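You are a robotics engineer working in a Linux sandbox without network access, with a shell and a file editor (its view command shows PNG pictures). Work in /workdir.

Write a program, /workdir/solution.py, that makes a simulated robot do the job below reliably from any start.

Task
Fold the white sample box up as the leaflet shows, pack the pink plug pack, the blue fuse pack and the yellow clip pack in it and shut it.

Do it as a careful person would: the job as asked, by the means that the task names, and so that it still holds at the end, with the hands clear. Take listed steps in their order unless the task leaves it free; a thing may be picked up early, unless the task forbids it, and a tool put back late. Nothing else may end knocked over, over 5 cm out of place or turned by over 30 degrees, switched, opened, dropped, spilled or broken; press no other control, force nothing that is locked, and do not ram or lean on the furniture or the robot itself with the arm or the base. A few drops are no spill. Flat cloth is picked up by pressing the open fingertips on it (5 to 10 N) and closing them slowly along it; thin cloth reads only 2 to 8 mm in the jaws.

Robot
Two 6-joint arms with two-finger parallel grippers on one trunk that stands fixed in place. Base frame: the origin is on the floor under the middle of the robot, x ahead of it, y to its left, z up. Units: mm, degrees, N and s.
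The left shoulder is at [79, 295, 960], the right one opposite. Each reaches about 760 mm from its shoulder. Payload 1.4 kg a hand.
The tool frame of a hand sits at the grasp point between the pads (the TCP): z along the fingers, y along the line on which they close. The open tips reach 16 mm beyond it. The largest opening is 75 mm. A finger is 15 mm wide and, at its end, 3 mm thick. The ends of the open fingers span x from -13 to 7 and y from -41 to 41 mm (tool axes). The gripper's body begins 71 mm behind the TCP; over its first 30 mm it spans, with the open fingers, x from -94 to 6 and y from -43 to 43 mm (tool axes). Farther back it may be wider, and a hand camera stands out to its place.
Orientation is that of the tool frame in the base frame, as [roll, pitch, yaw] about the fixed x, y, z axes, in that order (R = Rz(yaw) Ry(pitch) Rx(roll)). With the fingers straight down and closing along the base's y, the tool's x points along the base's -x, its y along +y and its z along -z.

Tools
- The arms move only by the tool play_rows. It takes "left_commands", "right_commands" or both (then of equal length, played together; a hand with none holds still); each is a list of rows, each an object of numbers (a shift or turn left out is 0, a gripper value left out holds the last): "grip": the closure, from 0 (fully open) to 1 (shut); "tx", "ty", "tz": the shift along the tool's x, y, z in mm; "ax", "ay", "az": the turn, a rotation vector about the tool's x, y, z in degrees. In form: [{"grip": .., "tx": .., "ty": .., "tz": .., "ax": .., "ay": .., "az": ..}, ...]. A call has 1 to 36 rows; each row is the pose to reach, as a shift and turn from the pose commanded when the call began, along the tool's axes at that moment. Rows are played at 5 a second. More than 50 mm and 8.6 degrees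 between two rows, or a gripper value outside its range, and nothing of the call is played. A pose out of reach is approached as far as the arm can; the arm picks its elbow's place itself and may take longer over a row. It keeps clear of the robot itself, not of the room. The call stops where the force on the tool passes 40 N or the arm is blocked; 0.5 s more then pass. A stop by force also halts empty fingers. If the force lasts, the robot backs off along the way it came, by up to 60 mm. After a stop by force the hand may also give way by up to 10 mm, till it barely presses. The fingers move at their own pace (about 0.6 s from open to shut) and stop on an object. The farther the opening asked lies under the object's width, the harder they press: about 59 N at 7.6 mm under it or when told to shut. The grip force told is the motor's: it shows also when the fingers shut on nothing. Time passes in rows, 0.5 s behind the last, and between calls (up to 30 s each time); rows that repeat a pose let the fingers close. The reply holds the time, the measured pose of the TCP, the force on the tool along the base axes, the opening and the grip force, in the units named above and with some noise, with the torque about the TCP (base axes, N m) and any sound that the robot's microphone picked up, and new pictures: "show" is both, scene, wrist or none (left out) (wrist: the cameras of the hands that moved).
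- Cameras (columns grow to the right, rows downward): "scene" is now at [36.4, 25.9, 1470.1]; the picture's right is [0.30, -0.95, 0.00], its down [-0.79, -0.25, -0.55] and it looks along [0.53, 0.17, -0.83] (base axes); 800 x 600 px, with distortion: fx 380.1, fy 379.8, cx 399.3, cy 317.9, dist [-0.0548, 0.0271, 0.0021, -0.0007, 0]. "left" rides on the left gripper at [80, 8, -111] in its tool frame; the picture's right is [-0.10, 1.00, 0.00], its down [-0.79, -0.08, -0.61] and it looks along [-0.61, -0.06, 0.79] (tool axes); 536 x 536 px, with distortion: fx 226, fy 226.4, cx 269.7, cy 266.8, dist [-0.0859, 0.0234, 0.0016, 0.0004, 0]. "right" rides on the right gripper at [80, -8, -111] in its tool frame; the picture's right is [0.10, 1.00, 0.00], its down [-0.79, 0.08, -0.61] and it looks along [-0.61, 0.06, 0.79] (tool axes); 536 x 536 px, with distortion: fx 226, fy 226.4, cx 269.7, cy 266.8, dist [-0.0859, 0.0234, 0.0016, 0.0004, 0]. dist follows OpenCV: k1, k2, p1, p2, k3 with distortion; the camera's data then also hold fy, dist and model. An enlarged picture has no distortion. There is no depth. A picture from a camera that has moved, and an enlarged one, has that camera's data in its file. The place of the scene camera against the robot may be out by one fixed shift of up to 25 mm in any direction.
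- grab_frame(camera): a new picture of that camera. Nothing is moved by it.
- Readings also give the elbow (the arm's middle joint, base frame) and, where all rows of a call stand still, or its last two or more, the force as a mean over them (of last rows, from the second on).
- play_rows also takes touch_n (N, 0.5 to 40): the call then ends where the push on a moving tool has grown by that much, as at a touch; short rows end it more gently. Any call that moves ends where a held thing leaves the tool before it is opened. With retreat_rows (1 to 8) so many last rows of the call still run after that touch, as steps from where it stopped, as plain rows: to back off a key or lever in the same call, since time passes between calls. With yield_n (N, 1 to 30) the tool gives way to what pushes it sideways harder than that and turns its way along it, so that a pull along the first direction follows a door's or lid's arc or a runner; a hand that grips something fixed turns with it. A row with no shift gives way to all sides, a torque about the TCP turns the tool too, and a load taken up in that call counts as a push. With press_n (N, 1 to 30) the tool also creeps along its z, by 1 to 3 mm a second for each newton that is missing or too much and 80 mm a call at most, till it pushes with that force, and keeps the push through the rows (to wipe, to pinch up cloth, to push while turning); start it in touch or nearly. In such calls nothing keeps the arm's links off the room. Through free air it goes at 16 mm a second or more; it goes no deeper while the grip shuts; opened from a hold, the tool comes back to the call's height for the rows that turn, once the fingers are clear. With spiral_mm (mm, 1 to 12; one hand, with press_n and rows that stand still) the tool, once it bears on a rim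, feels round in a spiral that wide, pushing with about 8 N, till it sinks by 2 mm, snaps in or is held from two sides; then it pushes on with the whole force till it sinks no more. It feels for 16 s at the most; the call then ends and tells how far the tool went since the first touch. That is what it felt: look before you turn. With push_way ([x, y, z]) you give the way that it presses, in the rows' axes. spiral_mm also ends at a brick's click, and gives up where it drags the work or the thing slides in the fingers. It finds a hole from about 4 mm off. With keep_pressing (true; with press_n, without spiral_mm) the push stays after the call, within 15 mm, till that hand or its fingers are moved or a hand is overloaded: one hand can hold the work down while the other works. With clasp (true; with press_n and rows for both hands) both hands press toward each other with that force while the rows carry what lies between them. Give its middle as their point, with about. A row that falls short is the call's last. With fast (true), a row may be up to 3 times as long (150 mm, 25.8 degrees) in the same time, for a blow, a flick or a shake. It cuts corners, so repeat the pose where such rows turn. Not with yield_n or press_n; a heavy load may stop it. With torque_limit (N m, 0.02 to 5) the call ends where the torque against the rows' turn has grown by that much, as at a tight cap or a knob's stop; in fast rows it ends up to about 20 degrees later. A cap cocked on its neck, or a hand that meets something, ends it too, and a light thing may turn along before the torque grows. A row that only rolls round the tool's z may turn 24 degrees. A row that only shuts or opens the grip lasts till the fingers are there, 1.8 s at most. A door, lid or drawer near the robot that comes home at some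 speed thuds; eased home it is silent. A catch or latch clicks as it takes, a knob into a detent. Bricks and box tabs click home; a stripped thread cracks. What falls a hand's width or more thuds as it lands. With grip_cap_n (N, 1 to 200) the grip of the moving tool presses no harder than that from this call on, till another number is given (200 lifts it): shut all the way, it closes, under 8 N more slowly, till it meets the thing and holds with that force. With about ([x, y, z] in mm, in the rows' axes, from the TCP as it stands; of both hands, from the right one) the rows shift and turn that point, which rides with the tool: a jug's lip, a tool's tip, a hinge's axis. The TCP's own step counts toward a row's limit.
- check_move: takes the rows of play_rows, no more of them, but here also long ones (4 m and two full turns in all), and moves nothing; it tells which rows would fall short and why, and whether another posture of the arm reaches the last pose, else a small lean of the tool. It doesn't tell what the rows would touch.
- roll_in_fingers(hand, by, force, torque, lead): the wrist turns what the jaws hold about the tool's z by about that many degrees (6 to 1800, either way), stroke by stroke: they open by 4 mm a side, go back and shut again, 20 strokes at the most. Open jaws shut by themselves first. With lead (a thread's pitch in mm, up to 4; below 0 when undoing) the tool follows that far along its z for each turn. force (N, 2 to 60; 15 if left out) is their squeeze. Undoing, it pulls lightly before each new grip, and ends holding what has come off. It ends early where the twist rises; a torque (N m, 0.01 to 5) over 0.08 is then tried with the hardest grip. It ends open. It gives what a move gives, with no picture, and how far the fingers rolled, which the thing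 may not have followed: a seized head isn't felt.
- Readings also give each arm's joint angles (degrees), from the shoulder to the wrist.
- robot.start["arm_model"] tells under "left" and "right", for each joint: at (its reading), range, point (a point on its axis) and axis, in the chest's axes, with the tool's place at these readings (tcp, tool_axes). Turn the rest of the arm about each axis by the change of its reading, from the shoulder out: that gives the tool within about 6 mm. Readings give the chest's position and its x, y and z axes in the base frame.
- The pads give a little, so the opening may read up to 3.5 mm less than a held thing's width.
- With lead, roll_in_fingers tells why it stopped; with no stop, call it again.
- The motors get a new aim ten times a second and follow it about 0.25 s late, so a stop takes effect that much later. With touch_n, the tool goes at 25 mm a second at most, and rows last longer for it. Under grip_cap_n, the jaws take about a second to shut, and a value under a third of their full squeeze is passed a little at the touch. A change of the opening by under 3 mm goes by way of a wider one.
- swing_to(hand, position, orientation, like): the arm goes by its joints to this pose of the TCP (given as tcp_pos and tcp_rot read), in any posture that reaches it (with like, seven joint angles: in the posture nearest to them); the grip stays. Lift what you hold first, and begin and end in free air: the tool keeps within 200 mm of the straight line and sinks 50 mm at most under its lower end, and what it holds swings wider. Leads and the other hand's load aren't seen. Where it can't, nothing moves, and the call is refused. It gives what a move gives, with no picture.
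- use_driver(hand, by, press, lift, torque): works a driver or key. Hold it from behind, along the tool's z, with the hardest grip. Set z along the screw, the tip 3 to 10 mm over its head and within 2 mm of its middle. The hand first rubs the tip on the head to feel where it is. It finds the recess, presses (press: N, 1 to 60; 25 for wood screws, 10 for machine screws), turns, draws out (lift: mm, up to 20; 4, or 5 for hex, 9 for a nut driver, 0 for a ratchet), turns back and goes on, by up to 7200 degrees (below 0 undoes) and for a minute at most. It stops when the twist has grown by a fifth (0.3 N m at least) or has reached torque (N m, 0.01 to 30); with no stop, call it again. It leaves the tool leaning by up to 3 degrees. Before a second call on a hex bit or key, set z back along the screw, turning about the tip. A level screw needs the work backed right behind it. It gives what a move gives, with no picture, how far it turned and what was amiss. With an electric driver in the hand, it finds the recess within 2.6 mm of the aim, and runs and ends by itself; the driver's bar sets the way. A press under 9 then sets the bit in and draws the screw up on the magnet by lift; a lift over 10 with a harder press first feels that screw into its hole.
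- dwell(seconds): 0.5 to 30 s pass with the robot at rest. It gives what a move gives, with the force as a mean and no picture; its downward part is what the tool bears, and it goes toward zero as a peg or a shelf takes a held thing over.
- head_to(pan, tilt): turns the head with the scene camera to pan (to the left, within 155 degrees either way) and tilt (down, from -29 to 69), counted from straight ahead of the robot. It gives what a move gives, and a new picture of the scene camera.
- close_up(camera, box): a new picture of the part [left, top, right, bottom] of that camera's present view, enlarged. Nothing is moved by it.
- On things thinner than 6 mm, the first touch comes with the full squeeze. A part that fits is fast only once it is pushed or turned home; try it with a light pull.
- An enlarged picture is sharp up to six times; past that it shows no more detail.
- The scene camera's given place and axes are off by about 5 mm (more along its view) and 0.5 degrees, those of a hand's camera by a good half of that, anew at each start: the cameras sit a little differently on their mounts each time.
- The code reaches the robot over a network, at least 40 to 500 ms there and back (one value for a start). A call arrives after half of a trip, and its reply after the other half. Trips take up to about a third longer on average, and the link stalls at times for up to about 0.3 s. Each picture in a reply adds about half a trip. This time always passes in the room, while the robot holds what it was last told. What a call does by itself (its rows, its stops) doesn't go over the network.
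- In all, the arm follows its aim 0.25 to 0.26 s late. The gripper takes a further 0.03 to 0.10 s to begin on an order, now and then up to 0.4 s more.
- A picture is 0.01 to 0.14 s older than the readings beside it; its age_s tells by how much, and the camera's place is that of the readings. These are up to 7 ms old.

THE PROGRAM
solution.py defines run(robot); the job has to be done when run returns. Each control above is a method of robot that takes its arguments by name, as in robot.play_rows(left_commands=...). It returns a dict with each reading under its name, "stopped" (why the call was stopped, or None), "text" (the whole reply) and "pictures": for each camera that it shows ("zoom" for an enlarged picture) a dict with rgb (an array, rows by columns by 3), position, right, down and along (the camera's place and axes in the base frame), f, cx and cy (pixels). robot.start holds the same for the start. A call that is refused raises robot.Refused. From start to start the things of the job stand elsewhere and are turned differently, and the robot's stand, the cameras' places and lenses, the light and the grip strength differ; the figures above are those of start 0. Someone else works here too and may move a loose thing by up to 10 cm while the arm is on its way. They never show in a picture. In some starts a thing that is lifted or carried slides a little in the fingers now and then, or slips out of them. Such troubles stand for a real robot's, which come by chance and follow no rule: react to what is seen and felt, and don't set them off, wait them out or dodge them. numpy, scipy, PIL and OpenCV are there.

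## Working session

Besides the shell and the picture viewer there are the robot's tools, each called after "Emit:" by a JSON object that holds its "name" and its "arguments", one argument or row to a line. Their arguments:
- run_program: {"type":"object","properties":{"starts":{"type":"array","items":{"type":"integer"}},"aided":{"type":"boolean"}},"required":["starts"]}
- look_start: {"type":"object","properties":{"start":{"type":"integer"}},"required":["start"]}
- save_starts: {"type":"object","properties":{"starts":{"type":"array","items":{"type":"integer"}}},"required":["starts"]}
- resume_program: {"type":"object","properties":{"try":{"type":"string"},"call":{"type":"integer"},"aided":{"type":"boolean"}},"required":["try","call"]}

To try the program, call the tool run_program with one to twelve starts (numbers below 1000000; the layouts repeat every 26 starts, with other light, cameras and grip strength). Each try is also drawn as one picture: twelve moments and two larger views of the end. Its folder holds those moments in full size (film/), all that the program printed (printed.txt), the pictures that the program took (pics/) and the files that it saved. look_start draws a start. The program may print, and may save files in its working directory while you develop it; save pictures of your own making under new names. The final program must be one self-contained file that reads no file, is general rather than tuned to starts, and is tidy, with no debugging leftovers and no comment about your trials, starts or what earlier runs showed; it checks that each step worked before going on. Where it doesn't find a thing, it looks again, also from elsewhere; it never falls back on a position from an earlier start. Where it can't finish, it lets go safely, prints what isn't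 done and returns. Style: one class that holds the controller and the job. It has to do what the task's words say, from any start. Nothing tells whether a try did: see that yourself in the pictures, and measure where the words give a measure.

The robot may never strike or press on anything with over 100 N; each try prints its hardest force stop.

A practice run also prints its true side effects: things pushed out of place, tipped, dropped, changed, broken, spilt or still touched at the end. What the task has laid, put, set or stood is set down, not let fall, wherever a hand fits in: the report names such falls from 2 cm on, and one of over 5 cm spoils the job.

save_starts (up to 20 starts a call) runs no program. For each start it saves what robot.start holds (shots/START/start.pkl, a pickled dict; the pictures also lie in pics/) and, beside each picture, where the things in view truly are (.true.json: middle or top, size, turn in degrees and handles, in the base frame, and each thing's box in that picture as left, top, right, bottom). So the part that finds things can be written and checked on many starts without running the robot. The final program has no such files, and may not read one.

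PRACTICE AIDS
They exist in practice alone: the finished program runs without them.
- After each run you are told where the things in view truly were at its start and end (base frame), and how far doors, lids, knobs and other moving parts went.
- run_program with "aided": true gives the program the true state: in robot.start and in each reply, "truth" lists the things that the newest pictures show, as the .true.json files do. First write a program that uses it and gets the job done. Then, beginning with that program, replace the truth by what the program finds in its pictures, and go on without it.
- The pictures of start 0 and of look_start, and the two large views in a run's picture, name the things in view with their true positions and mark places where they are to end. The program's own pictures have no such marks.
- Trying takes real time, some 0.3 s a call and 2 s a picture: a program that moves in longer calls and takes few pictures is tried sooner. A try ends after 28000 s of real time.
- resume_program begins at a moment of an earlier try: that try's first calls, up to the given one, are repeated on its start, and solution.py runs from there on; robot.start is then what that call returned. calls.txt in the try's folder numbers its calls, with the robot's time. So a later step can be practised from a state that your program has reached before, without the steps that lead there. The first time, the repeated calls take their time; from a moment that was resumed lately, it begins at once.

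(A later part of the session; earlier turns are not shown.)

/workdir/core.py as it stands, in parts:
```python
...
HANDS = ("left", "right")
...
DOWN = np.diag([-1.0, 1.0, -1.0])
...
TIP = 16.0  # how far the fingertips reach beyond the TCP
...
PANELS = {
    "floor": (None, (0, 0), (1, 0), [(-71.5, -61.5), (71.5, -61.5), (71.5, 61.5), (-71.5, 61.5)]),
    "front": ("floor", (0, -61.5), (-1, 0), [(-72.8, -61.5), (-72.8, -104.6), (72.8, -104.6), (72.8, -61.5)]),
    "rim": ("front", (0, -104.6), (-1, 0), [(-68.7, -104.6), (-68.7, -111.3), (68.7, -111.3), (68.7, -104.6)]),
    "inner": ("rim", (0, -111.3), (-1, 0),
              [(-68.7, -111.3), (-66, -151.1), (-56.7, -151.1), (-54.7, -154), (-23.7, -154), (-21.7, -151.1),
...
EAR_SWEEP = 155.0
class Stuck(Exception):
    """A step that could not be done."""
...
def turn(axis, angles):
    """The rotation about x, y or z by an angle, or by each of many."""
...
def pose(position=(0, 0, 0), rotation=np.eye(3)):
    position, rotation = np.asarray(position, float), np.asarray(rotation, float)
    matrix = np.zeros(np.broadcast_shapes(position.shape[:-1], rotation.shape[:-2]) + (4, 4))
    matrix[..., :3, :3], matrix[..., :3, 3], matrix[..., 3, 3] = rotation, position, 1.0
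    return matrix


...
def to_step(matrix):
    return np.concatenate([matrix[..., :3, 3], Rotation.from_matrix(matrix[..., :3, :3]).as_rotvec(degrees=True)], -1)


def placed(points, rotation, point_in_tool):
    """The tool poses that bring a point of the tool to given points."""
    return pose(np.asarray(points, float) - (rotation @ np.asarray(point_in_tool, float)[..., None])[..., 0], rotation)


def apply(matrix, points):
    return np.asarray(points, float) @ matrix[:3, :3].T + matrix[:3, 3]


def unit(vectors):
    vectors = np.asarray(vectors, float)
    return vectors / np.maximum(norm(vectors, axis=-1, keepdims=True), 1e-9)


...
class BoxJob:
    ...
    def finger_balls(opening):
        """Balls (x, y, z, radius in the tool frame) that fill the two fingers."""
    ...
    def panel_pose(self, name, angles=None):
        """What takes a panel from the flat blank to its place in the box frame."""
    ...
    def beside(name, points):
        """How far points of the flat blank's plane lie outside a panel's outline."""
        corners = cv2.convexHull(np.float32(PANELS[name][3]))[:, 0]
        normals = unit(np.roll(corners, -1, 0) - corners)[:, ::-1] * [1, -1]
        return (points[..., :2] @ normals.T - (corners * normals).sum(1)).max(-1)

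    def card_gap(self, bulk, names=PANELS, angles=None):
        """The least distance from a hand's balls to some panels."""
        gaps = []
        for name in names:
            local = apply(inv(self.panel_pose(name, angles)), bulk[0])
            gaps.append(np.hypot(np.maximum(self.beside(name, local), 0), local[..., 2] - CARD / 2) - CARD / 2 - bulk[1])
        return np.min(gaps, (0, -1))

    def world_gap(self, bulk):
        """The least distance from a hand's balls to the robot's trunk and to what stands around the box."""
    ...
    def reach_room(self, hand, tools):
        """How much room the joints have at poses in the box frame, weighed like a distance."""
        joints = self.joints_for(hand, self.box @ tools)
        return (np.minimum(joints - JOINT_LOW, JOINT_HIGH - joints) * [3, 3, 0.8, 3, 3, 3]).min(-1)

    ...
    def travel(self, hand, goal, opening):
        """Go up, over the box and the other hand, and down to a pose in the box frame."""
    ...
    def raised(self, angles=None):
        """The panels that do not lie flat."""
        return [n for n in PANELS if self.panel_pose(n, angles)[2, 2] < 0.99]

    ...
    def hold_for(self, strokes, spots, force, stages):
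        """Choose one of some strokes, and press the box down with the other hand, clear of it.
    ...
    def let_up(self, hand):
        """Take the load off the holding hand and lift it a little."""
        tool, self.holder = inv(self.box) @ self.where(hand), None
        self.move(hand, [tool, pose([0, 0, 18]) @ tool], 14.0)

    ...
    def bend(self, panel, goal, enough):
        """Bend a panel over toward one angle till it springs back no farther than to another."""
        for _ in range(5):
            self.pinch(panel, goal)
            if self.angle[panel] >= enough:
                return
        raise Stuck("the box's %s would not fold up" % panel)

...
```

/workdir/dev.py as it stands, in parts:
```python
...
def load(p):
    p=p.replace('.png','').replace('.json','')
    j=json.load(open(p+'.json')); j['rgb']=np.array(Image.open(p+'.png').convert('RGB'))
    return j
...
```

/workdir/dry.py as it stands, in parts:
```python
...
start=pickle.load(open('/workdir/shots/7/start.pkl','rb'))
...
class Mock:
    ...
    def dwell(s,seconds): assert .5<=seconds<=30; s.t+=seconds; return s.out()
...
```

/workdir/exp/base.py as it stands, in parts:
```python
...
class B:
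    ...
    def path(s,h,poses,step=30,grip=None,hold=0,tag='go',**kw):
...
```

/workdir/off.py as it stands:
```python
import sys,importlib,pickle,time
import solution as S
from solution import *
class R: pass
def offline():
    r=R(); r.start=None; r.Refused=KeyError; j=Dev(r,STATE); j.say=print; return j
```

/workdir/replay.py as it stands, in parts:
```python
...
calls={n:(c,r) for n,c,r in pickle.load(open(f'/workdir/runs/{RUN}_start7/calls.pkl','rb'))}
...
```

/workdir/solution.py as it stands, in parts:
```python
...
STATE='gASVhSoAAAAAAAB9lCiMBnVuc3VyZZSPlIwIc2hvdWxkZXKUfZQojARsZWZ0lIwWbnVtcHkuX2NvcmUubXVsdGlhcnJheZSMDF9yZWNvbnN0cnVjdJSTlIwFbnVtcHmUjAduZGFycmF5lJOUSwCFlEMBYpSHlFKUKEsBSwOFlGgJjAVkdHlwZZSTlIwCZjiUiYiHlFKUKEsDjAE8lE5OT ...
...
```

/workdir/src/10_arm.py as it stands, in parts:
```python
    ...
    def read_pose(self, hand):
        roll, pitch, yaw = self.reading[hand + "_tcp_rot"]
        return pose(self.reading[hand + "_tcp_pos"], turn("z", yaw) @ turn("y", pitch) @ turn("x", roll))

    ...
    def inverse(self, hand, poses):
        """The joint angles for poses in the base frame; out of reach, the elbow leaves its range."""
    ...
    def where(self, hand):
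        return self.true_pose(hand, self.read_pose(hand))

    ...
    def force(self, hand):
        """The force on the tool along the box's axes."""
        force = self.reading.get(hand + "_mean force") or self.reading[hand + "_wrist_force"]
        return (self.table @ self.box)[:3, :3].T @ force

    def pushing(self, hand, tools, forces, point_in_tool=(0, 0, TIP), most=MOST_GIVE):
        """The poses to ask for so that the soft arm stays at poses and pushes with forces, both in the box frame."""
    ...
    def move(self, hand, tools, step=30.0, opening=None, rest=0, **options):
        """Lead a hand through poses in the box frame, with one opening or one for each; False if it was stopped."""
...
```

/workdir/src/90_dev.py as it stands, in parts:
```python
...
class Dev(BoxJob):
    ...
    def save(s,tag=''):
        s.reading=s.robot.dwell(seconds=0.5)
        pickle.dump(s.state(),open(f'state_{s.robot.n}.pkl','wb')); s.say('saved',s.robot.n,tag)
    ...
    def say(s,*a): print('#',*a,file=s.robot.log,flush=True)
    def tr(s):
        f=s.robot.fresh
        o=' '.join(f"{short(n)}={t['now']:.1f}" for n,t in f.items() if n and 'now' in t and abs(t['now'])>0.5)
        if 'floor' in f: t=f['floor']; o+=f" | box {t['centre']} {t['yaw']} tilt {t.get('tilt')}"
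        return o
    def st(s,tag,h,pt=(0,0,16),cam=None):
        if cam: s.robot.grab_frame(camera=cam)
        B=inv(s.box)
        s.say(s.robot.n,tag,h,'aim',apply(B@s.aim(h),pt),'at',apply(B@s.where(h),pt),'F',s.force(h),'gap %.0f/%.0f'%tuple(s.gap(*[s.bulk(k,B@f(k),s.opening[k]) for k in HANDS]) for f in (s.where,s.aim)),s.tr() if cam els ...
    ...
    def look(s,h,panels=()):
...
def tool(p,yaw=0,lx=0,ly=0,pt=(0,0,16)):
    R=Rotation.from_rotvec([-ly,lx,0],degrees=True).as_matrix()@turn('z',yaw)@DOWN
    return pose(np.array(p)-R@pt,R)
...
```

Emit:
{"name": "resume_program", "arguments": {
  "try": "runs/043_start7",
  "call": 131,
  "aided": true
}}

```text
start 7: the program ran to its end; ended at 375 s after 25 calls; force stops 0; side effects: sample box is still touched; sample box right side is still touched; picture: runs/044_start7/film.png
truly, at the start (base frame, mm): white sample box middle [458.0, 43.0, 751.0], turned -5.0 degrees; pink plug pack middle [357.0, -225.0, 759.0], turned -95.0 degrees; white sample box inside top [458.0, 44.0, 753.0], turned -5.0 degrees; blue fuse pack middle [452.0, -289.0, 759.0], turned 8.0 degrees; yellow clip pack middle [484.0, -187.0, 759.0], turned -68.0 degrees; blue trial plug middle [405.0, -365.0, 794.0], turned -90.0 degrees; white sample box left side middle [365.0, 50.0, 751.0], turned to -0.0 degrees (shut 90.0, open 0.0); white sample box left front ear middle [358.0, -35.0, 751.0], turned to -0.0 degrees (shut 90.0, open 0.0); red trial plug middle [405.0, -430.0, 794.0], turned -90.0 degrees; white sample box left back ear middle [372.0, 133.0, 751.0], turned to 0.0 degrees (shut 90.0, open 0.0); white sample box inner wall middle [447.0, -90.0, 751.0], turned to 0.0 degrees (shut 90.0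, open 0.0); white twin adaptor middle [507.0, -400.0, 786.0], turned -90.0 degrees; white sample box front wall middle [451.0, -40.0, 751.0], turned to -0.0 degrees (shut 90.0, open 0.0); white sample box wall top middle [449.0, -65.0, 751.0], turned to -0.0 degrees (shut 90.0, open 0.0); white sample box back wall middle [465.0, 126.0, 751.0], turned to -0.0 degrees (shut 90.0, open 0.0); white sample box left lid wing middle [389.0, 213.0, 751.0], turned to 0.0 degrees (shut 90.0, open 0.0)
truly, at the end (base frame, mm): white sample box middle [384.0, 53.0, 751.0], turned -6.0 degrees; pink plug pack middle [357.0, -225.0, 759.0], turned -95.0 degrees; white sample box inside top [384.0, 55.0, 753.0], turned -6.0 degrees; yellow clip pack middle [484.0, -187.0, 759.0], turned -68.0 degrees; white sample box right side middle [456.0, 46.0, 773.0], turned to 88.5 degrees (shut 90.0, open 0.0); white sample box front wall middle [376.0, -30.0, 752.0], turned to 0.5 degrees (shut 90.0, open 0.0); white sample box right back ear middle [464.0, 128.0, 773.0], turned to 0.6 degrees (shut 90.0, open 0.0); white sample box wall top middle [374.0, -55.0, 752.0], turned to -0.0 degrees (shut 90.0, open 0.0); white sample box left side middle [309.0, 60.0, 773.0], turned to 80.4 degrees (shut 90.0, open 0.0); white sample box left front ear middle [301.0, -25.0, 773.0], turned to -0.6 degrees (shut 90.0, open 0.0); white sample box right front ear middle [448.0, -39.0, 773.0], turned to -0.9 degrees (shut 90.0, open 0.0); white sample box inner wall middle [371.0, -79.0, 752.0], turned to -0.0 degrees (shut 90.0, open 0.0); white sample box back wall middle [392.0, 136.0, 752.0], turned to 0.1 degrees (shut 90.0, open 0.0); white sample box left back ear middle [317.0, 143.0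, 773.0], turned to -0.7 degrees (shut 90.0, open 0.0); white sample box right lid wing middle [483.0, 208.0, 752.0], turned to 0.0 degrees (shut 90.0, open 0.0); white sample box lid middle [400.0, 213.0, 752.0], turned to 0.3 degrees (shut 90.0, open 0.0)
truly, parts that move: white sample box left side turns from 90 (shut) to 0 (open) degrees: -0 at the start, -0 to 81.2 on the way, 80.4 at the end; white sample box left front ear turns from 90 (shut) to 0 (open) degrees: -0 at the start, -0.8 to -0 on the way, -0.6 at the end; white sample box left back ear turns from 90 (shut) to 0 (open) degrees: 0 at the start, -0.8 to 0 on the way, -0.7 at the end; white sample box inner wall turns from 90 (shut) to 0 (open) degrees: 0 at the start, 0 to 0 on the way, -0 at the end; white sample box front wall turns from 90 (shut) to 0 (open) degrees: -0 at the start, -0 to 0.5 on the way, 0.5 at the end; white sample box wall top turns from 90 (shut) to 0 (open) degrees: -0 at the start, -0 to -0 on the way, -0 at the end; white sample box back wall turns from 90 (shut) to 0 (open) degrees: -0 at the start, -1.5 to 0.2 on the way, 0.1 at the end; white sample box left lid wing turns from 90 (shut) to 0 (open) degrees: 0 at the start, 0 to 0 on the way, 0 at the end
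```

```bash
cd /workdir && W=150 ./lg
```

```text
/workdir/runs/044_start7
# saved 136 
# 138 [98.4 84.3 19.5] left aim [98.4 84.3 19.5] at [100.9  83.4  22.7] F [-0.2  0.5  0.8] gap 79/106 FBE=-0.9 NS=80.4 FS=79.7 NFE=-0.7 FFE=-0.9 | box
# 140 [86.4 90.2 21.7] left aim [86.4 90.2 21.7] at [88.1 88.3 19.8] F [ 2.4 -0.8 -0.5] gap 68/97 FBE=1.7 NS=80.4 FS=80.1 NFE=-0.7 FFE=-0.9 | box [384
# 142 [70.5 91.8 24. ] left aim [53.6 88.5 18.3] at [65.5 87.5 20.5] F [ 6.  -1.2 -1.5] gap 50/72 FBE=10.4 back=-0.7 FS=103.6 NS=80.4 FFE=-0.9 NFE=-0.
# 144 [61.1 90.2 24.5] left aim [47.7 83.4 20.9] at [62.5 87.  22.7] F [3.5 0.4 0.4] gap 46/63 FBE=10.1 back=-1.3 FS=106.5 NS=80.4 FFE=-0.9 NFE=-0.7 l
# 146 [52.4 84.9 25.8] left aim [44.1 75.2 24.8] at [61.1 84.1 27.3] F [3.4 0.2 0.2] gap 43/56 FBE=9.5 back=-1.5 FS=108.1 NS=80.4 FFE=-0.9 NFE=-0.7 li
# 148 [46.  75.5 27.9] left aim [43.7 63.9 29.7] at [60.9 74.5 32.5] F [ 5.9  1.5 -1.2] gap 44/51 FBE=8.6 FS=108.7 back=-1.4 NS=80.4 FFE=-0.9 NFE=-0.7
# 150 [43.8 63.4 30.1] left aim [47.2 51.1 34.2] at [59.5 58.6 36.8] F [ 3.  -0.1 -0.6] gap 40/50 FBE=0.6 FS=111.1 FFE=-0.9 NS=80.4 NFE=-0.7 | box [38
# 152 [45.9 51.5 31.5] left aim [54.1 39.9 37.1] at [62.7 45.5 40.9] F [-1.8  3.2 -0.5] gap 43/55 FBE=0.6 FS=104.9 NS=80.4 FFE=-0.9 NFE=-0.7 NBE=-0.7 
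# 154 [51.8 40.5 31.3] left aim [63.4 31.3 37.3] at [68.1 36.4 41.6] F [-1.   1.6  0.2] gap 43/63 FS=98.2 FBE=0.6 NS=80.4 FFE=-0.9 NFE=-0.7 NBE=-0.7 |
# 156 [61.  31.8 29. ] left aim [74.4 26.1 34.6] at [76.6 29.7 39. ] F [-1.3  2.2  0.6] gap 46/73 FS=88.5 FBE=0.6 NS=80.4 NFE=-0.6 FFE=-0.9 NBE=-0.7 |
```

```bash
cd /workdir && cat > src/45_ears.py <<'E'
    # ---------------------------------------------------------------- the ears

    def against(self, panel, angles, rotations, point, opening=0.0):
        """Poses in which the fingers touch a panel's outer face with their tip by a point of it, and where they touch."""
        frame, balls = self.panel_pose(panel, angles), self.finger_balls(opening)
        local = placed([*point, 0], frame[:3, :3].T @ rotations, (0, 0, TIP))
        centres = balls[:, :3] @ np.swapaxes(local[..., :3, :3], -1, -2) + local[..., None, :3, 3]
        depths = centres[..., 2] + balls[:, 3] - 3 * np.maximum(self.beside(panel, centres) - 2, 0)
        local[..., 2, 3] -= depths.max(-1)
        return frame @ local, np.take_along_axis(centres, depths.argmax(-1)[..., None, None], -2)[..., 0, :2]

    def ear_strokes(self, ear):
        """The ways in which either hand can sweep an ear inward, best first.

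        The fingers have to bear low on the ear, or the side tips inward and the ear jams on the floor.
        """
        side, (x, y), _, _ = PANELS[ear]
        stages = [{ear: -14}, {ear: 0}] + [{ear: a, side: self.angle[side] + 7 * np.cos(np.radians(a))}
                                           for a in np.linspace(15, EAR_SWEEP, 8)]
        way, lean, spin = (a.ravel() for a in np.meshgrid(np.arange(0, 360, 20), np.arange(8, 57, 8), np.arange(0, 360, 20)))
        rotations = turn("z", way) @ turn("y", lean) @ turn("z", spin) @ DOWN
        tools, touches = (np.stack(a, 1) for a in zip(*[
            self.against(ear, s, rotations, (np.sign(x) * np.interp(s[ear], (60, 120), (83, 86)), y + 34 * np.sign(y)))
            for s in stages]))
        tipping = ((abs(touches[:, 2:5, 0]) - 71.5) / abs(touches[:, 2:5, 1] - y)).max(1)
        forces = [self.panel_pose(ear, s)[:3, 2] * 1.7 * (s[ear] > 0) for s in stages]
        strokes = []
        for hand in HANDS:
            aims = self.pushing(hand, tools, forces)
            room = np.minimum(self.reach_room(hand, tools) - 3, self.reach_room(hand, aims)).min(1)
            for k in np.flatnonzero((room > 5) & (tipping < 0.5)):
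                bulk = self.bulk(hand, tools[k, ::3], 0)
                gaps = [self.card_gap(bulk, [n]) + 10 for n in self.raised() if n != ear]
                least = min(room[k], 20, np.min(gaps + [self.world_gap(bulk)]), (bulk[0][..., 2] - bulk[1]).min() * 2.5)
                cost = 0.1 * lean[k] + 6 * ((hand == "left") != (y > 0)) + 30 * tipping[k]
                strokes.append((least - cost, hand, tools[k], aims[k], np.zeros(len(stages))))
        return sorted(strokes, key=lambda s: -s[0]), stages[3::2]

    def fold_ear(self, ear):
        """Sweep an ear far into the box, so that it stays across the box's end."""
        end = np.sign(PANELS[ear][1][1])
        for _ in range(2):
            strokes, stages = self.ear_strokes(ear)
            hand, tools, aims, _ = self.hold_for(strokes, [(0, -end * y) for y in (40, 85, 130)], 12, stages)
            self.travel(hand, pose([0, 0, 45]) @ tools[0], 0)
            self.move(hand, aims[:5], 12.0)
            self.st('half', hand, (0, 0, 16), hand)
            self.move(hand, aims[5:], 12.0)
            self.st('swept', hand, (0, 0, 16), hand)
            self.reading = self.robot.dwell(seconds=5)
            self.move(hand, [*tools[:-7:-1], pose([0, 0, 60]) @ tools[-6]], 15.0)
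            self.angle[ear] = 0.6 * (EAR_SWEEP - 20)
            self.look(hand, [ear, PANELS[ear][0]])
            if self.angle[ear] >= 68:
                return
        raise Stuck("the box's %s would not fold in" % ear)

E
cat > exp/e25.py <<'E'
def run(robot):
    j=Dev(robot,STATE)
    j.bend('far side',140,72)
    j.save()
    for e in ('far back ear','near back ear','far front ear','near front ear'):
        t=time.time(); j.fold_ear(e); j.say(e,j.holder,'%.0f'%(time.time()-t),[(inv(j.box)@j.where(h))[:3,[0,2]].T.round(1).tolist() for h in HANDS]); j.save()
E
./b e25 039 81 'ear'
```

```text
# far back ear right 1 [[[-0.9, 0.3, -0.3], [0.2, -0.4, -0.9]], [[-0.5, 0.9, -0.0], [-0.0, -0.0, -1.0]]]
# near back ear right 2 [[[-0.2, -1.0, 0.2], [0.1, -0.2, -1.0]], [[-0.9, -0.5, 0.0], [-0.1, 0.1, -1.0]]]
# far front ear left 3 [[[-0.9, -0.5, -0.1], [-0.0, 0.2, -1.0]], [[-0.9, -0.3, -0.3], [0.2, 0.4, -0.9]]]
# near front ear left 2 [[[-1.0, 0.3, -0.0], [0.0, -0.1, -1.0]], [[-0.5, 0.8, 0.3], [-0.1, 0.2, -1.0]]]
dry ok 9s
```

Emit:
{"name": "resume_program", "arguments": {
  "try": "runs/039_start7",
  "call": 81,
  "aided": true
}}

```text
start 7: the program ran to its end; ended at 278 s after 47 calls; force stops 0; side effects: none; picture: runs/045_start7/film.png
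truly, at the start (base frame, mm): white sample box middle [458.0, 43.0, 751.0], turned -5.0 degrees; pink plug pack middle [357.0, -225.0, 759.0], turned -95.0 degrees; white sample box inside top [458.0, 44.0, 753.0], turned -5.0 degrees; blue fuse pack middle [452.0, -289.0, 759.0], turned 8.0 degrees; yellow clip pack middle [484.0, -187.0, 759.0], turned -68.0 degrees; blue trial plug middle [405.0, -365.0, 794.0], turned -90.0 degrees; white sample box left side middle [365.0, 50.0, 751.0], turned to -0.0 degrees (shut 90.0, open 0.0); white sample box left front ear middle [358.0, -35.0, 751.0], turned to -0.0 degrees (shut 90.0, open 0.0); red trial plug middle [405.0, -430.0, 794.0], turned -90.0 degrees; white sample box left back ear middle [372.0, 133.0, 751.0], turned to 0.0 degrees (shut 90.0, open 0.0); white sample box inner wall middle [447.0, -90.0, 751.0], turned to 0.0 degrees (shut 90.0, open 0.0); white twin adaptor middle [507.0, -400.0, 786.0], turned -90.0 degrees; white sample box front wall middle [451.0, -40.0, 751.0], turned to -0.0 degrees (shut 90.0, open 0.0); white sample box wall top middle [449.0, -65.0, 751.0], turned to -0.0 degrees (shut 90.0, open 0.0); white sample box back wall middle [465.0, 126.0, 751.0], turned to -0.0 degrees (shut 90.0, open 0.0); white sample box left lid wing middle [389.0, 213.0, 751.0], turned to 0.0 degrees (shut 90.0, open 0.0)
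truly, at the end (base frame, mm): white sample box middle [386.0, 54.0, 751.0], turned -7.0 degrees; pink plug pack middle [357.0, -225.0, 759.0], turned -95.0 degrees; white sample box inside top [386.0, 56.0, 753.0], turned -7.0 degrees; blue fuse pack middle [452.0, -289.0, 759.0], turned 8.0 degrees; yellow clip pack middle [484.0, -187.0, 759.0], turned -68.0 degrees; white sample box right side middle [468.0, 44.0, 770.0], turned to 59.5 degrees (shut 90.0, open 0.0); white sample box right back ear middle [478.0, 126.0, 770.0], turned to 0.7 degrees (shut 90.0, open 0.0); white sample box right front ear middle [457.0, -41.0, 770.0], turned to 0.1 degrees (shut 90.0, open 0.0); white sample box back wall middle [397.0, 137.0, 751.0], turned to -0.0 degrees (shut 90.0, open 0.0); white sample box front wall middle [376.0, -29.0, 752.0], turned to 0.2 degrees (shut 90.0, open 0.0); white sample box wall top middle [373.0, -53.0, 752.0], turned to -0.0 degrees (shut 90.0, open 0.0); white sample box left side middle [312.0, 63.0, 773.0], turned to 80.3 degrees (shut 90.0, open 0.0); white sample box inner wall middle [370.0, -78.0, 752.0], turned to -0.0 degrees (shut 90.0, open 0.0); white sample box right lid wing middle [489.0, 206.0, 752.0], turned to 0.7 degrees (shut 90.0, open 0.0); white sample box left back ear middle [322.0, 145.0, 773.0], turned to -0.7 degrees (shut 90.0, open 0.0); white sample box left front ear middle [301.0, -21.0, 773.0], turned to -0.7 degrees (shut 90.0, open 0.0)
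truly, parts that move: white sample box left side turns from 90 (shut) to 0 (open) degrees: -0 at the start, -0 to 81.2 on the way, 80.3 at the end; white sample box left front ear turns from 90 (shut) to 0 (open) degrees: -0 at the start, -0.8 to -0 on the way, -0.7 at the end; white sample box left back ear turns from 90 (shut) to 0 (open) degrees: 0 at the start, -0.8 to 0 on the way, -0.7 at the end; white sample box inner wall turns from 90 (shut) to 0 (open) degrees: 0 at the start, 0 to 0 on the way, -0 at the end; white sample box front wall turns from 90 (shut) to 0 (open) degrees: -0 at the start, -0 to 0.3 on the way, 0.2 at the end; white sample box wall top turns from 90 (shut) to 0 (open) degrees: -0 at the start, -0 to -0 on the way, -0 at the end; white sample box back wall turns from 90 (shut) to 0 (open) degrees: -0 at the start, -0 to 1.9 on the way, -0 at the end; white sample box left lid wing turns from 90 (shut) to 0 (open) degrees: 0 at the start, 0 to 0 on the way, 0 at the end
STUCK the box's far side would not fold up
```

```bash
cd /workdir && sed -i "s/abs(t\['now'\])>0.5/abs(t['now'])>1.5/" src/90_dev.py; W=170 ./lg | sed -E 's/ [A-Za-z]+=-?[01]\.[0-9]//g'
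```

```text
/workdir/runs/045_start7
# 86 l 1 w 42 g 0 roll 25 tilt -0 in [-30.7   2.6] out [ 7.1 20. ] F [ 2.  2. 13.] est 98 FS=5.0 NS=81.2 
# 88 l 1 w 19 g 0 roll 26 tilt -0 in [-29.    1.8] out [-12.3   9.9] F [ 1.  1. 12.] est 146 FS=5.0 NS=81.1 
# 90 l 1 w 19 g 0 roll 26 tilt -0 in [-29.1   1.8] out [-12.4   9.9] F [ 0.  1. 13.] est 146 FS=5.0 NS=81.1 
# 92 LOOK [-24.6   3.2  -1.3] FS=5 NS=81
95 play_rows 201.6 [([0.7, -0.5, 0.1], 29.1), ([-0.4, -0.6, -0.3], 0.0)] ['stopped in row 12 (left hand): the arm was blocked (hand on something outside); the commanded p
# 96 l 1 w 29 g 0 roll 31 tilt -1 in [-12.3   8.7] out [12.6 23.8] F [ 1. -0.  0.] est 98 FS=21.6 NS=80.8 
97 play_rows 204.8 [([1.0, -0.4, 0.0], 17.9), ([0.2, 0.3, -1.1], 0.0)] ['stopped in row 9 (left hand): the arm was blocked (hand on something outside); the commanded pose
# 98 l 1 w 18 g 0 roll 33 tilt -1 in [-19.6   8.2] out [-4.6 17.9] F [ 5. -1.  8.] est 123 FS=21.6 NS=80.8 
# 100 LOOK [-32.8   4.4  -1.3] FS=22 NS=81
105 play_rows 219.5 [([-0.3, 0.5, -0.8], 23.4), ([-0.6, 0.7, 0.2], 0.0)] ['stopped in row 13 (left hand): the arm was blocked (hand on something outside); the commanded p
# 106 l 1 w 23 g 2 roll 39 tilt -0 in [-23.1   6.6] out [-4.8 21.2] F [-0.  0. -1.] est 124 FS=11.4 NS=80.8 
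# 108 LOOK [-31.9   4.8  -2.2] FS=11 NS=81
113 play_rows 234.2 [([0.9, 0.0, -0.3], 38.4), ([0.5, 0.9, 0.1], 0.0)] ['stopped in row 12 (left hand): the arm was blocked (hand on something outside); the commanded pos
# 114 l 1 w 38 g 0 roll 37 tilt -1 in [-16.6   9.5] out [14.2 32.4] F [ 1.  0. -0.] est 93 FS=31.9 NS=80.5 
115 play_rows 237.5 [([0.9, 0.4, 0.8], 19.5), ([-0.1, 0.0, -0.7], 0.0)] ['stopped in row 9 (left hand): the arm was blocked (hand on something outside); the commanded pos
# 116 l 1 w 20 g 0 roll 37 tilt -1 in [-19.2   8.2] out [-3.5 19.9] F [ 4.  0. 10.] est 123 FS=31.9 NS=80.5 
# 118 LOOK [-49.4   7.7  -2.7] FS=32 NS=80
123 play_rows 252.3 [([-0.4, 1.0, 3.1], 20.5), ([-0.5, 0.1, 0.1], 0.0)] ['stopped in row 13 (left hand): the arm was blocked; the commanded pose is now the measured one']
# 124 l 1 w 20 g 2 roll 40 tilt -1 in [-20.1  12.9] out [-4.4 26.2] F [-1.  1.  3.] est 125 FS=95.1 NS=80.4 
# 126 l 1 w 22 g 3 roll 40 tilt -1 in [-23.8  14.3] out [-6.7 28.3] F [-0.  0.  2.] est 127 FS=87.3 NS=80.3 
# 128 LOOK [-72.8   5.4  -2.4] FS=60 NS=80
```

```bash
cd /workdir; python3 replay.py 045 | cut -c1-150; grep -n "10.7" src/10_arm.py runs/045_start7/solution.py | cut -c1-60; sed -n '/^9[3-7] /p' runs/045_start7/log.txt | cut -c1-130; python3 - <<'E'
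import pickle
s=pickle.load(open('/workdir/shots/7/start.pkl','rb')); print(s['arm_model']['left']['range'], s['arm_model']['left']['at'])
for n,c,r in pickle.load(open('/workdir/runs/045_start7/calls.pkl','rb')):
    if n in (85,87,95,97): print(n,r['left_joint angles'],[k for k in r if 'left' not in k and 'right' not in k])
E
```

```text
95 12 12 ['114mm 30d', '99mm 25d', '101mm 19d'] [-0.6  3.6  3.  11.5  0.6  2.2] [0.52, -0.01, -0.86, 63.37, 20.62, 29.94]
97 9 9 ['107mm 20d', '107mm 20d', '107mm 20d'] [-1.   4.2  2.3 13.2  0.7  1.3] [0.54, -0.02, -0.84, 50.71, 23.66, 26.48]
105 13 13 ['106mm 29d', '91mm 24d', '95mm 18d'] [-0.7  3.1  2.6 11.2  1.4  2.1] [0.63, -0.0, -0.78, 47.53, 25.09, 26.36]
113 12 12 ['124mm 33d', '103mm 26d', '105mm 20d'] [-0.7  3.4  2.6 13.2  0.5  1.9] [0.6, -0.02, -0.8, 60.73, 20.42, 33.79]
115 9 9 ['107mm 19d', '107mm 19d', '107mm 19d'] [-0.8  3.5  3.2 12.3  0.8  1.3] [0.6, -0.01, -0.8, 50.6, 22.57, 26.9]
123 13 13 ['115mm 31d', '101mm 26d', '105mm 20d'] [-1.   3.1  2.9 13.   0.9  1.6] [0.65, -0.02, -0.76, 48.91, 0.15, 31.77]
STUCK the box's far side would not fold up
src/10_arm.py:68:        give = np.maximum(give, 10.7 * np.d
runs/045_start7/solution.py:209:        give = np.maximum(gi
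93 play_rows 194.3 [([-4.8, 1.8, 0.1], 74.9), ([-0.3, 0.2, 0.7], 0.0)] [] 
94 play_rows 197.2 [([-3.9, 1.5, 23.0], 74.6), ([-0.8, -0.2, -0.5], 0.0)] [] 
95 play_rows 201.6 [([0.7, -0.5, 0.1], 29.1), ([-0.4, -0.6, -0.3], 0.0)] ['stopped in row 12 (left hand): the arm was blocked (han
96 grab_frame None [] ['taken'] 
97 play_rows 204.8 [([1.0, -0.4, 0.0], 17.9), ([0.2, 0.3, -1.1], 0.0)] ['stopped in row 9 (left hand): the arm was blocked (hand o
[[-148.0, 173.0], [-88.0, 118.0], [0.0, 0.0], [2.0, 175.0], [-88.0, 88.0], [2.0, 178.0], [-118.0, 118.0]] [46.39, 21.64, 0.0, 77.65, 80.71, 90.24, 46.13]
85 [26.7, 42.3, 0.0, 101.1, 16.2, 98.9, 107.6] ['stopped', 'clock', 'chest position', 'chest axes', 'head pan, tilt']
87 [27.2, 41.2, 0.0, 105.4, 11.9, 99.3, 108.1] ['stopped', 'clock', 'chest position', 'chest axes', 'head pan, tilt']
95 [27.0, 41.8, 0.0, 104.8, 6.7, 100.8, 108.5] ['stopped', 'clock', 'chest position', 'chest axes', 'head pan, tilt', 'stops so far']
97 [27.4, 40.0, 0.0, 110.5, 1.2, 101.3, 108.5] ['stopped', 'clock', 'chest position', 'chest axes', 'head pan, tilt', 'stops so far']
```

```bash
cd /workdir && cat > exp/e26.py <<'E'
def run(robot):
    j=Dev(robot,STATE); h='left'
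    sh=apply(inv(j.table@j.box),j.shoulder[h]); u=unit(sh[:2]); v=np.array([-u[1],u[0]]); out=[]
    for lean,side,pull,yaw in ((0,0,.3,60),(12,0,.3,60),(25,0,.3,60),(38,0,.3,60),(38,0,.3,-110),(38,0,0,60),(50,0,0,60),(0,35,0,-30),(0,-35,0,-30),(25,0,.3,-30)):
        P=tool((0,0,3),yaw,*(lean*u+side*v)); j.travel(h,pose([0,0,15])@P,0); j.move(h,[pose([0,0,-4])@P],10); last=None
        for m in range(60,170,6):
            A=j.pushing(h,P,np.array([*(pull*u),-1])*90,most=m); ok=j.move(h,[A],10); d=to_step(inv(j.read_pose(h))@j.command[h])
            if not ok or j.force(h)[2]>33: break
            last=('%.0f mm %.1f deg'%(norm(d[:3]),norm(d[3:])),d[:3].round(),(j.command[h]-j.read_pose(h))[:3,3].round(),j.inverse(h,j.command[h])-j.inverse(h,j.read_pose(h)),j.force(h).round())
        j.say(lean,side,pull,yaw,ok,*(last or ()))
        j.let_up(h)
E
./b e26 039 81
```

```text
dry ok 4s
```

Emit:
{"name": "resume_program", "arguments": {
  "try": "runs/039_start7",
  "call": 81,
  "aided": true
}}

```text
start 7: the program ran to its end; ended at 415 s after 214 calls; force stops 0; side effects: none; picture: runs/046_start7/film.png
truly, at the start (base frame, mm): white sample box middle [458.0, 43.0, 751.0], turned -5.0 degrees; pink plug pack middle [357.0, -225.0, 759.0], turned -95.0 degrees; white sample box inside top [458.0, 44.0, 753.0], turned -5.0 degrees; blue fuse pack middle [452.0, -289.0, 759.0], turned 8.0 degrees; yellow clip pack middle [484.0, -187.0, 759.0], turned -68.0 degrees; blue trial plug middle [405.0, -365.0, 794.0], turned -90.0 degrees; white sample box left side middle [365.0, 50.0, 751.0], turned to -0.0 degrees (shut 90.0, open 0.0); white sample box left front ear middle [358.0, -35.0, 751.0], turned to -0.0 degrees (shut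 90.0, open 0.0); red trial plug middle [405.0, -430.0, 794.0], turned -90.0 degrees; white sample box left back ear middle [372.0, 133.0, 751.0], turned to 0.0 degrees (shut 90.0, open 0.0); white sample box inner wall middle [447.0, -90.0, 751.0], turned to 0.0 degrees (shut 90.0, open 0.0); white twin adaptor middle [507.0, -400.0, 786.0], turned -90.0 degrees; white sample box front wall middle [451.0, -40.0, 751.0], turned to -0.0 degrees (shut 90.0, open 0.0); white sample box wall top middle [449.0, -65.0, 751.0], turned to -0.0 degrees (shut 90.0, open 0.0); white sample box back wall middle [465.0, 126.0, 751.0], turned to -0.0 degrees (shut 90.0, open 0.0); white sample box left lid wing middle [389.0, 213.0, 751.0], turned to 0.0 degrees (shut 90.0, open 0.0)
truly, at the end (base frame, mm): white sample box middle [430.0, 49.0, 751.0], turned -6.0 degrees; pink plug pack middle [357.0, -225.0, 759.0], turned -95.0 degrees; white sample box inside top [431.0, 50.0, 753.0], turned -6.0 degrees; blue fuse pack middle [452.0, -289.0, 759.0], turned 8.0 degrees; yellow clip pack middle [484.0, -187.0, 759.0], turned -68.0 degrees; white sample box left side middle [356.0, 57.0, 773.0], turned to 80.4 degrees (shut 90.0, open 0.0); white sample box back wall middle [439.0, 132.0, 752.0], turned to 0.0 degrees (shut 90.0, open 0.0); white sample box left back ear middle [364.0, 139.0, 773.0], turned to -0.7 degrees (shut 90.0, open 0.0); white sample box front wall middle [421.0, -34.0, 752.0], turned to 0.0 degrees (shut 90.0, open 0.0); white sample box right side middle [523.0, 39.0, 752.0], turned to 0.2 degrees (shut 90.0, open 0.0); white sample box left front ear middle [346.0, -28.0, 773.0], turned to -0.7 degrees (shut 90.0, open 0.0); white sample box wall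 top middle [418.0, -59.0, 752.0], turned to -0.0 degrees (shut 90.0, open 0.0); white sample box right back ear middle [532.0, 121.0, 752.0], turned to 0.3 degrees (shut 90.0, open 0.0); white sample box inner wall middle [416.0, -83.0, 752.0], turned to -0.0 degrees (shut 90.0, open 0.0); white sample box right front ear middle [513.0, -46.0, 752.0], turned to 0.1 degrees (shut 90.0, open 0.0); white sample box lid middle [448.0, 209.0, 752.0], turned to -0.0 degrees (shut 90.0, open 0.0)
truly, parts that move: white sample box left side turns from 90 (shut) to 0 (open) degrees: -0 at the start, -0 to 81.2 on the way, 80.4 at the end; white sample box left front ear turns from 90 (shut) to 0 (open) degrees: -0 at the start, -0.8 to -0 on the way, -0.7 at the end; white sample box left back ear turns from 90 (shut) to 0 (open) degrees: 0 at the start, -0.8 to 0 on the way, -0.7 at the end; white sample box inner wall turns from 90 (shut) to 0 (open) degrees: 0 at the start, 0 to 0 on the way, -0 at the end; white sample box front wall turns from 90 (shut) to 0 (open) degrees: -0 at the start, -0 to 0.1 on the way, 0 at the end; white sample box wall top turns from 90 (shut) to 0 (open) degrees: -0 at the start, -0 to -0 on the way, -0 at the end; white sample box back wall turns from 90 (shut) to 0 (open) degrees: -0 at the start, -0 to 0.1 on the way, 0 at the end; white sample box left lid wing turns from 90 (shut) to 0 (open) degrees: 0 at the start, 0 to 0 on the way, 0 at the end
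```

```bash
cd /workdir && W=170 ./lg | grep '^#'
```

```text
# 0 0 0.3 60 True 144 mm 27.3 deg [ -1. 122.  77.] [-100.   77.  -69.] [-0.2 10.3  6.4  9.5 -7.   1.3] [ 8. -3. 29.]
# 12 0 0.3 60 True 149 mm 28.7 deg [ -2. 141.  48.] [-105.   78.  -71.] [-0.1 10.   4.2 13.4 -6.9  3. ] [-0.  0. -0.]
# 25 0 0.3 60 True 159 mm 29.9 deg [ -5. 158.  11.] [-112.   84.  -75.] [ 0.5  7.5  4.6 16.9 -6.4  5.2] [-0.  1.  3.]
# 38 0 0.3 60 True 173 mm 31.3 deg [ -8. 171. -28.] [-122.   90.  -84.] [ 1.5  4.3  6.8 19.5 -4.6  7.5] [-1.  0.  4.]
# 38 0 0.3 -110 True 172 mm 31.5 deg [  47. -163.  -29.] [-120.   91.  -84.] [-0.8  5.2  7.5 18.5  1.3  2.2] [1. 0. 4.]
# 38 0 0 60 True 177 mm 31.8 deg [ -9. 175. -27.] [-124.   91.  -88.] [ 1.4  4.8  7.  19.2 -5.   7.4] [-2.  1.  5.]
# 50 0 0 60 True 190 mm 32.7 deg [-13. 178. -64.] [-131.   97.  -97.] [ 2.5  2.1 10.8 19.2 -3.   9.3] [1. 1. 4.]
# 0 35 0 -30 False 139 mm 20.7 deg [106. -54.  72.] [ -79.   46. -105.] [ 0.4  9.3  8.   1.6 10.1 -2.4] [ 3. -2. 27.]
# 0 -35 0 -30 False 122 mm 14.5 deg [35. 88. 77.] [ -17.   47. -111.] [ -0.3   9.5   4.9  -9.9 -13.7   3.8] [ 2. -1. 30.]
# 25 0 0.3 -30 True 148 mm 27.2 deg [147.  -8.  10.] [-111.   74.  -64.] [ 0.1  8.   6.  13.2  0.4 -0.2] [ 4. -1. 24.]
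```

```bash
cd /workdir && grep -v '^#' runs/046_start7/log.txt | sed -n '20,100p' | awk '{printf "%s:%s%s ", $1, $6, (NF>12? "*":"")}' | tr -d '],' ; echo; grep -v '^#' runs/046_start7/log.txt | grep -v '\[\] $' | cut -d']' -f4- | sed 's/row [0-9]*//g' | sort | uniq -c | cut -c1-300
```

```text
101:28.6 102:29.4 103:0.0 104:1.0 105:-0.2 106:-0.2 107:0.9 108:0.4 109:-0.1 110:0.2 111:0.3 112:0.6 113:-0.6 114:1.5 115:0.0 116:0.3 117:0.3 118:0.5 119:1.1 120:0.0 121:0.9 122:0.4 123:1.2 124:-0.1 125:-1.0 126:1.1 127:0.5 128:0.2 129:0.4 130:0.0 131:0.1 132:0.1 133:0.3 134:-0.4 135:0.7 136:0.3 137:0.1 138:-0.9 139:0.2 140:0.6 141:0.5 142:1.6 143:0.0 144:0.6 145:2.1 146:2.8 147:-0.2 148:0.2 149:1.5 150:-2.3 151:0.4 152:0.0 153:1.5 154:-0.6 155:-0.9 156:0.6 157:0.2 158:0.5 159:0.0 160:0.6 161:1.1 162:-0.2 163:-0.6 164:0.1 165:1.4 166:-0.7 167:3.3 168:3.7 169:-1.7 170:0.8 171:0.0 172:0.3 173:-0.1 174:1.7 175:1.2 176:0.9 177:-0.6 178:0.4 179:1.9 180:0.9 181:0.0 
      1  ["left hand out of reach, approached as far as the arm can:  (: the arm can't take that pose from this posture; short by 6.0 mm and 1.0 degrees)"] 
      2  ['stopped in  (left hand): the arm was blocked (hand on something outside); the commanded pose is now the measured one'] stopped in  (left hand): the arm was blocked (hand on something outside); the commanded pose is now the measured one
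```

```bash
cd /workdir && grep -n "out of reach" runs/046_start7/log.txt | cut -c1-200; cat > /tmp/t.py <<'E'
import sys; sys.path.insert(0,'/workdir')
from off import *
j=offline()
for n,cmd,r in pickle.load(open(f'runs/046_start7/calls.pkl','rb')):
    j.reading=r; h='left'
    if n in (84,90,100,101,102,103,104,105,106,107,110,123,124,125): print(n,cmd[h][:3,3],np.array(r['left_tcp_pos']),r['left_wrist_force'],r['left_joint angles'][-1])
E
python3 /tmp/t.py
```

```text
174:248 play_rows 356.6 [([0.7, 0.2, 0.1], 0.0), ([1.0, -0.5, 0.1], 0.0)] ["left hand out of reach, approached as far as the arm can: row 1 (row 1: the arm can't take that pose from this posture; shor
84 [396.6  78.  733.5] [431.9  50.4 768.7] [3.8, -2.3, 13.7] 81.4
90 [372.9  95.4 716.5] [429.6  51.7 766.8] [2.7, -1.1, 16.8] 81.2
100 [332.3 125.  695.1] [424.9  54.4 761.6] [6.3, -4.2, 28.2] 81.1
101 [328.2 128.  693.4] [424.5  54.  761.5] [4.9, -2.8, 28.6] 81.1
102 [324.1 131.  691.8] [424.2  54.  761.3] [8.0, -3.7, 29.4] 81.1
103 [424.3  54.2 779.3] [488.4  16.7 894.2] [1.4, -1.4, 0.0] 83.5
104 [432.1  51.8 780.8] [494.8  17.7 903.5] [-2.0, 0.9, 1.0] 85.3
105 [431.9  51.6 761.8] [499.8  13.4 885.1] [2.3, 0.1, -0.2] 85.5
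106 [391.7  79.  732.6] [475.2  23.6 840.9] [1.6, -1.3, -0.2] 84.3
107 [387.6  81.9 729.8] [472.7  25.2 834.7] [0.2, 0.4, 0.9] 84.3
110 [375.   90.4 721.8] [465.   30.1 822.2] [1.3, -0.3, 0.2] 83.9
123 [318.8 128.2 696.3] [421.   53.8 767.1] [-1.4, 0.5, 1.2] 82.0
124 [314.5 131.1 694.9] [419.6  52.7 766.3] [-0.3, 0.3, -0.1] 81.8
125 [419.7  52.9 784.4] [483.4  17.4 898.5] [1.7, -0.1, -1.0] 86.1
```

```bash
cd /workdir && cat > /tmp/t.py <<'E'
import sys; sys.path.insert(0,'/workdir')
from off import *
import glob
j=offline()
for f in sorted(glob.glob('runs/0[34]*/calls.pkl')):
  prev={h:(0,0,None) for h in HANDS}; o=[]
  for n,cmd,r in pickle.load(open(f,'rb')):
    j.reading=r
    for h in HANDS:
        e=norm((cmd[h]-j.read_pose(h))[:3,3]); F=norm(r[h+'_wrist_force'])
        if prev[h][0]>40 and prev[h][1]>8 and F<6 and not r['stopped']: o.append('%d%s:%.0f/%.0fN->%.0f'%(n,h[0],prev[h][0],prev[h][1],e))
        prev[h]=(e,F)
  if o: print(f[5:8],*o)
E
python3 /tmp/t.py
```

```text
031 63l:106/14N->3 71l:146/26N->2
034 47l:65/13N->4
036 67l:95/26N->4
037 49l:84/19N->3 59l:84/21N->2 71l:69/20N->1
040 96l:88/36N->16
043 91l:94/13N->2 121l:96/11N->2 129l:96/16N->3
045 91l:94/12N->2
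046 103l:144/31N->137 295l:148/24N->6
```

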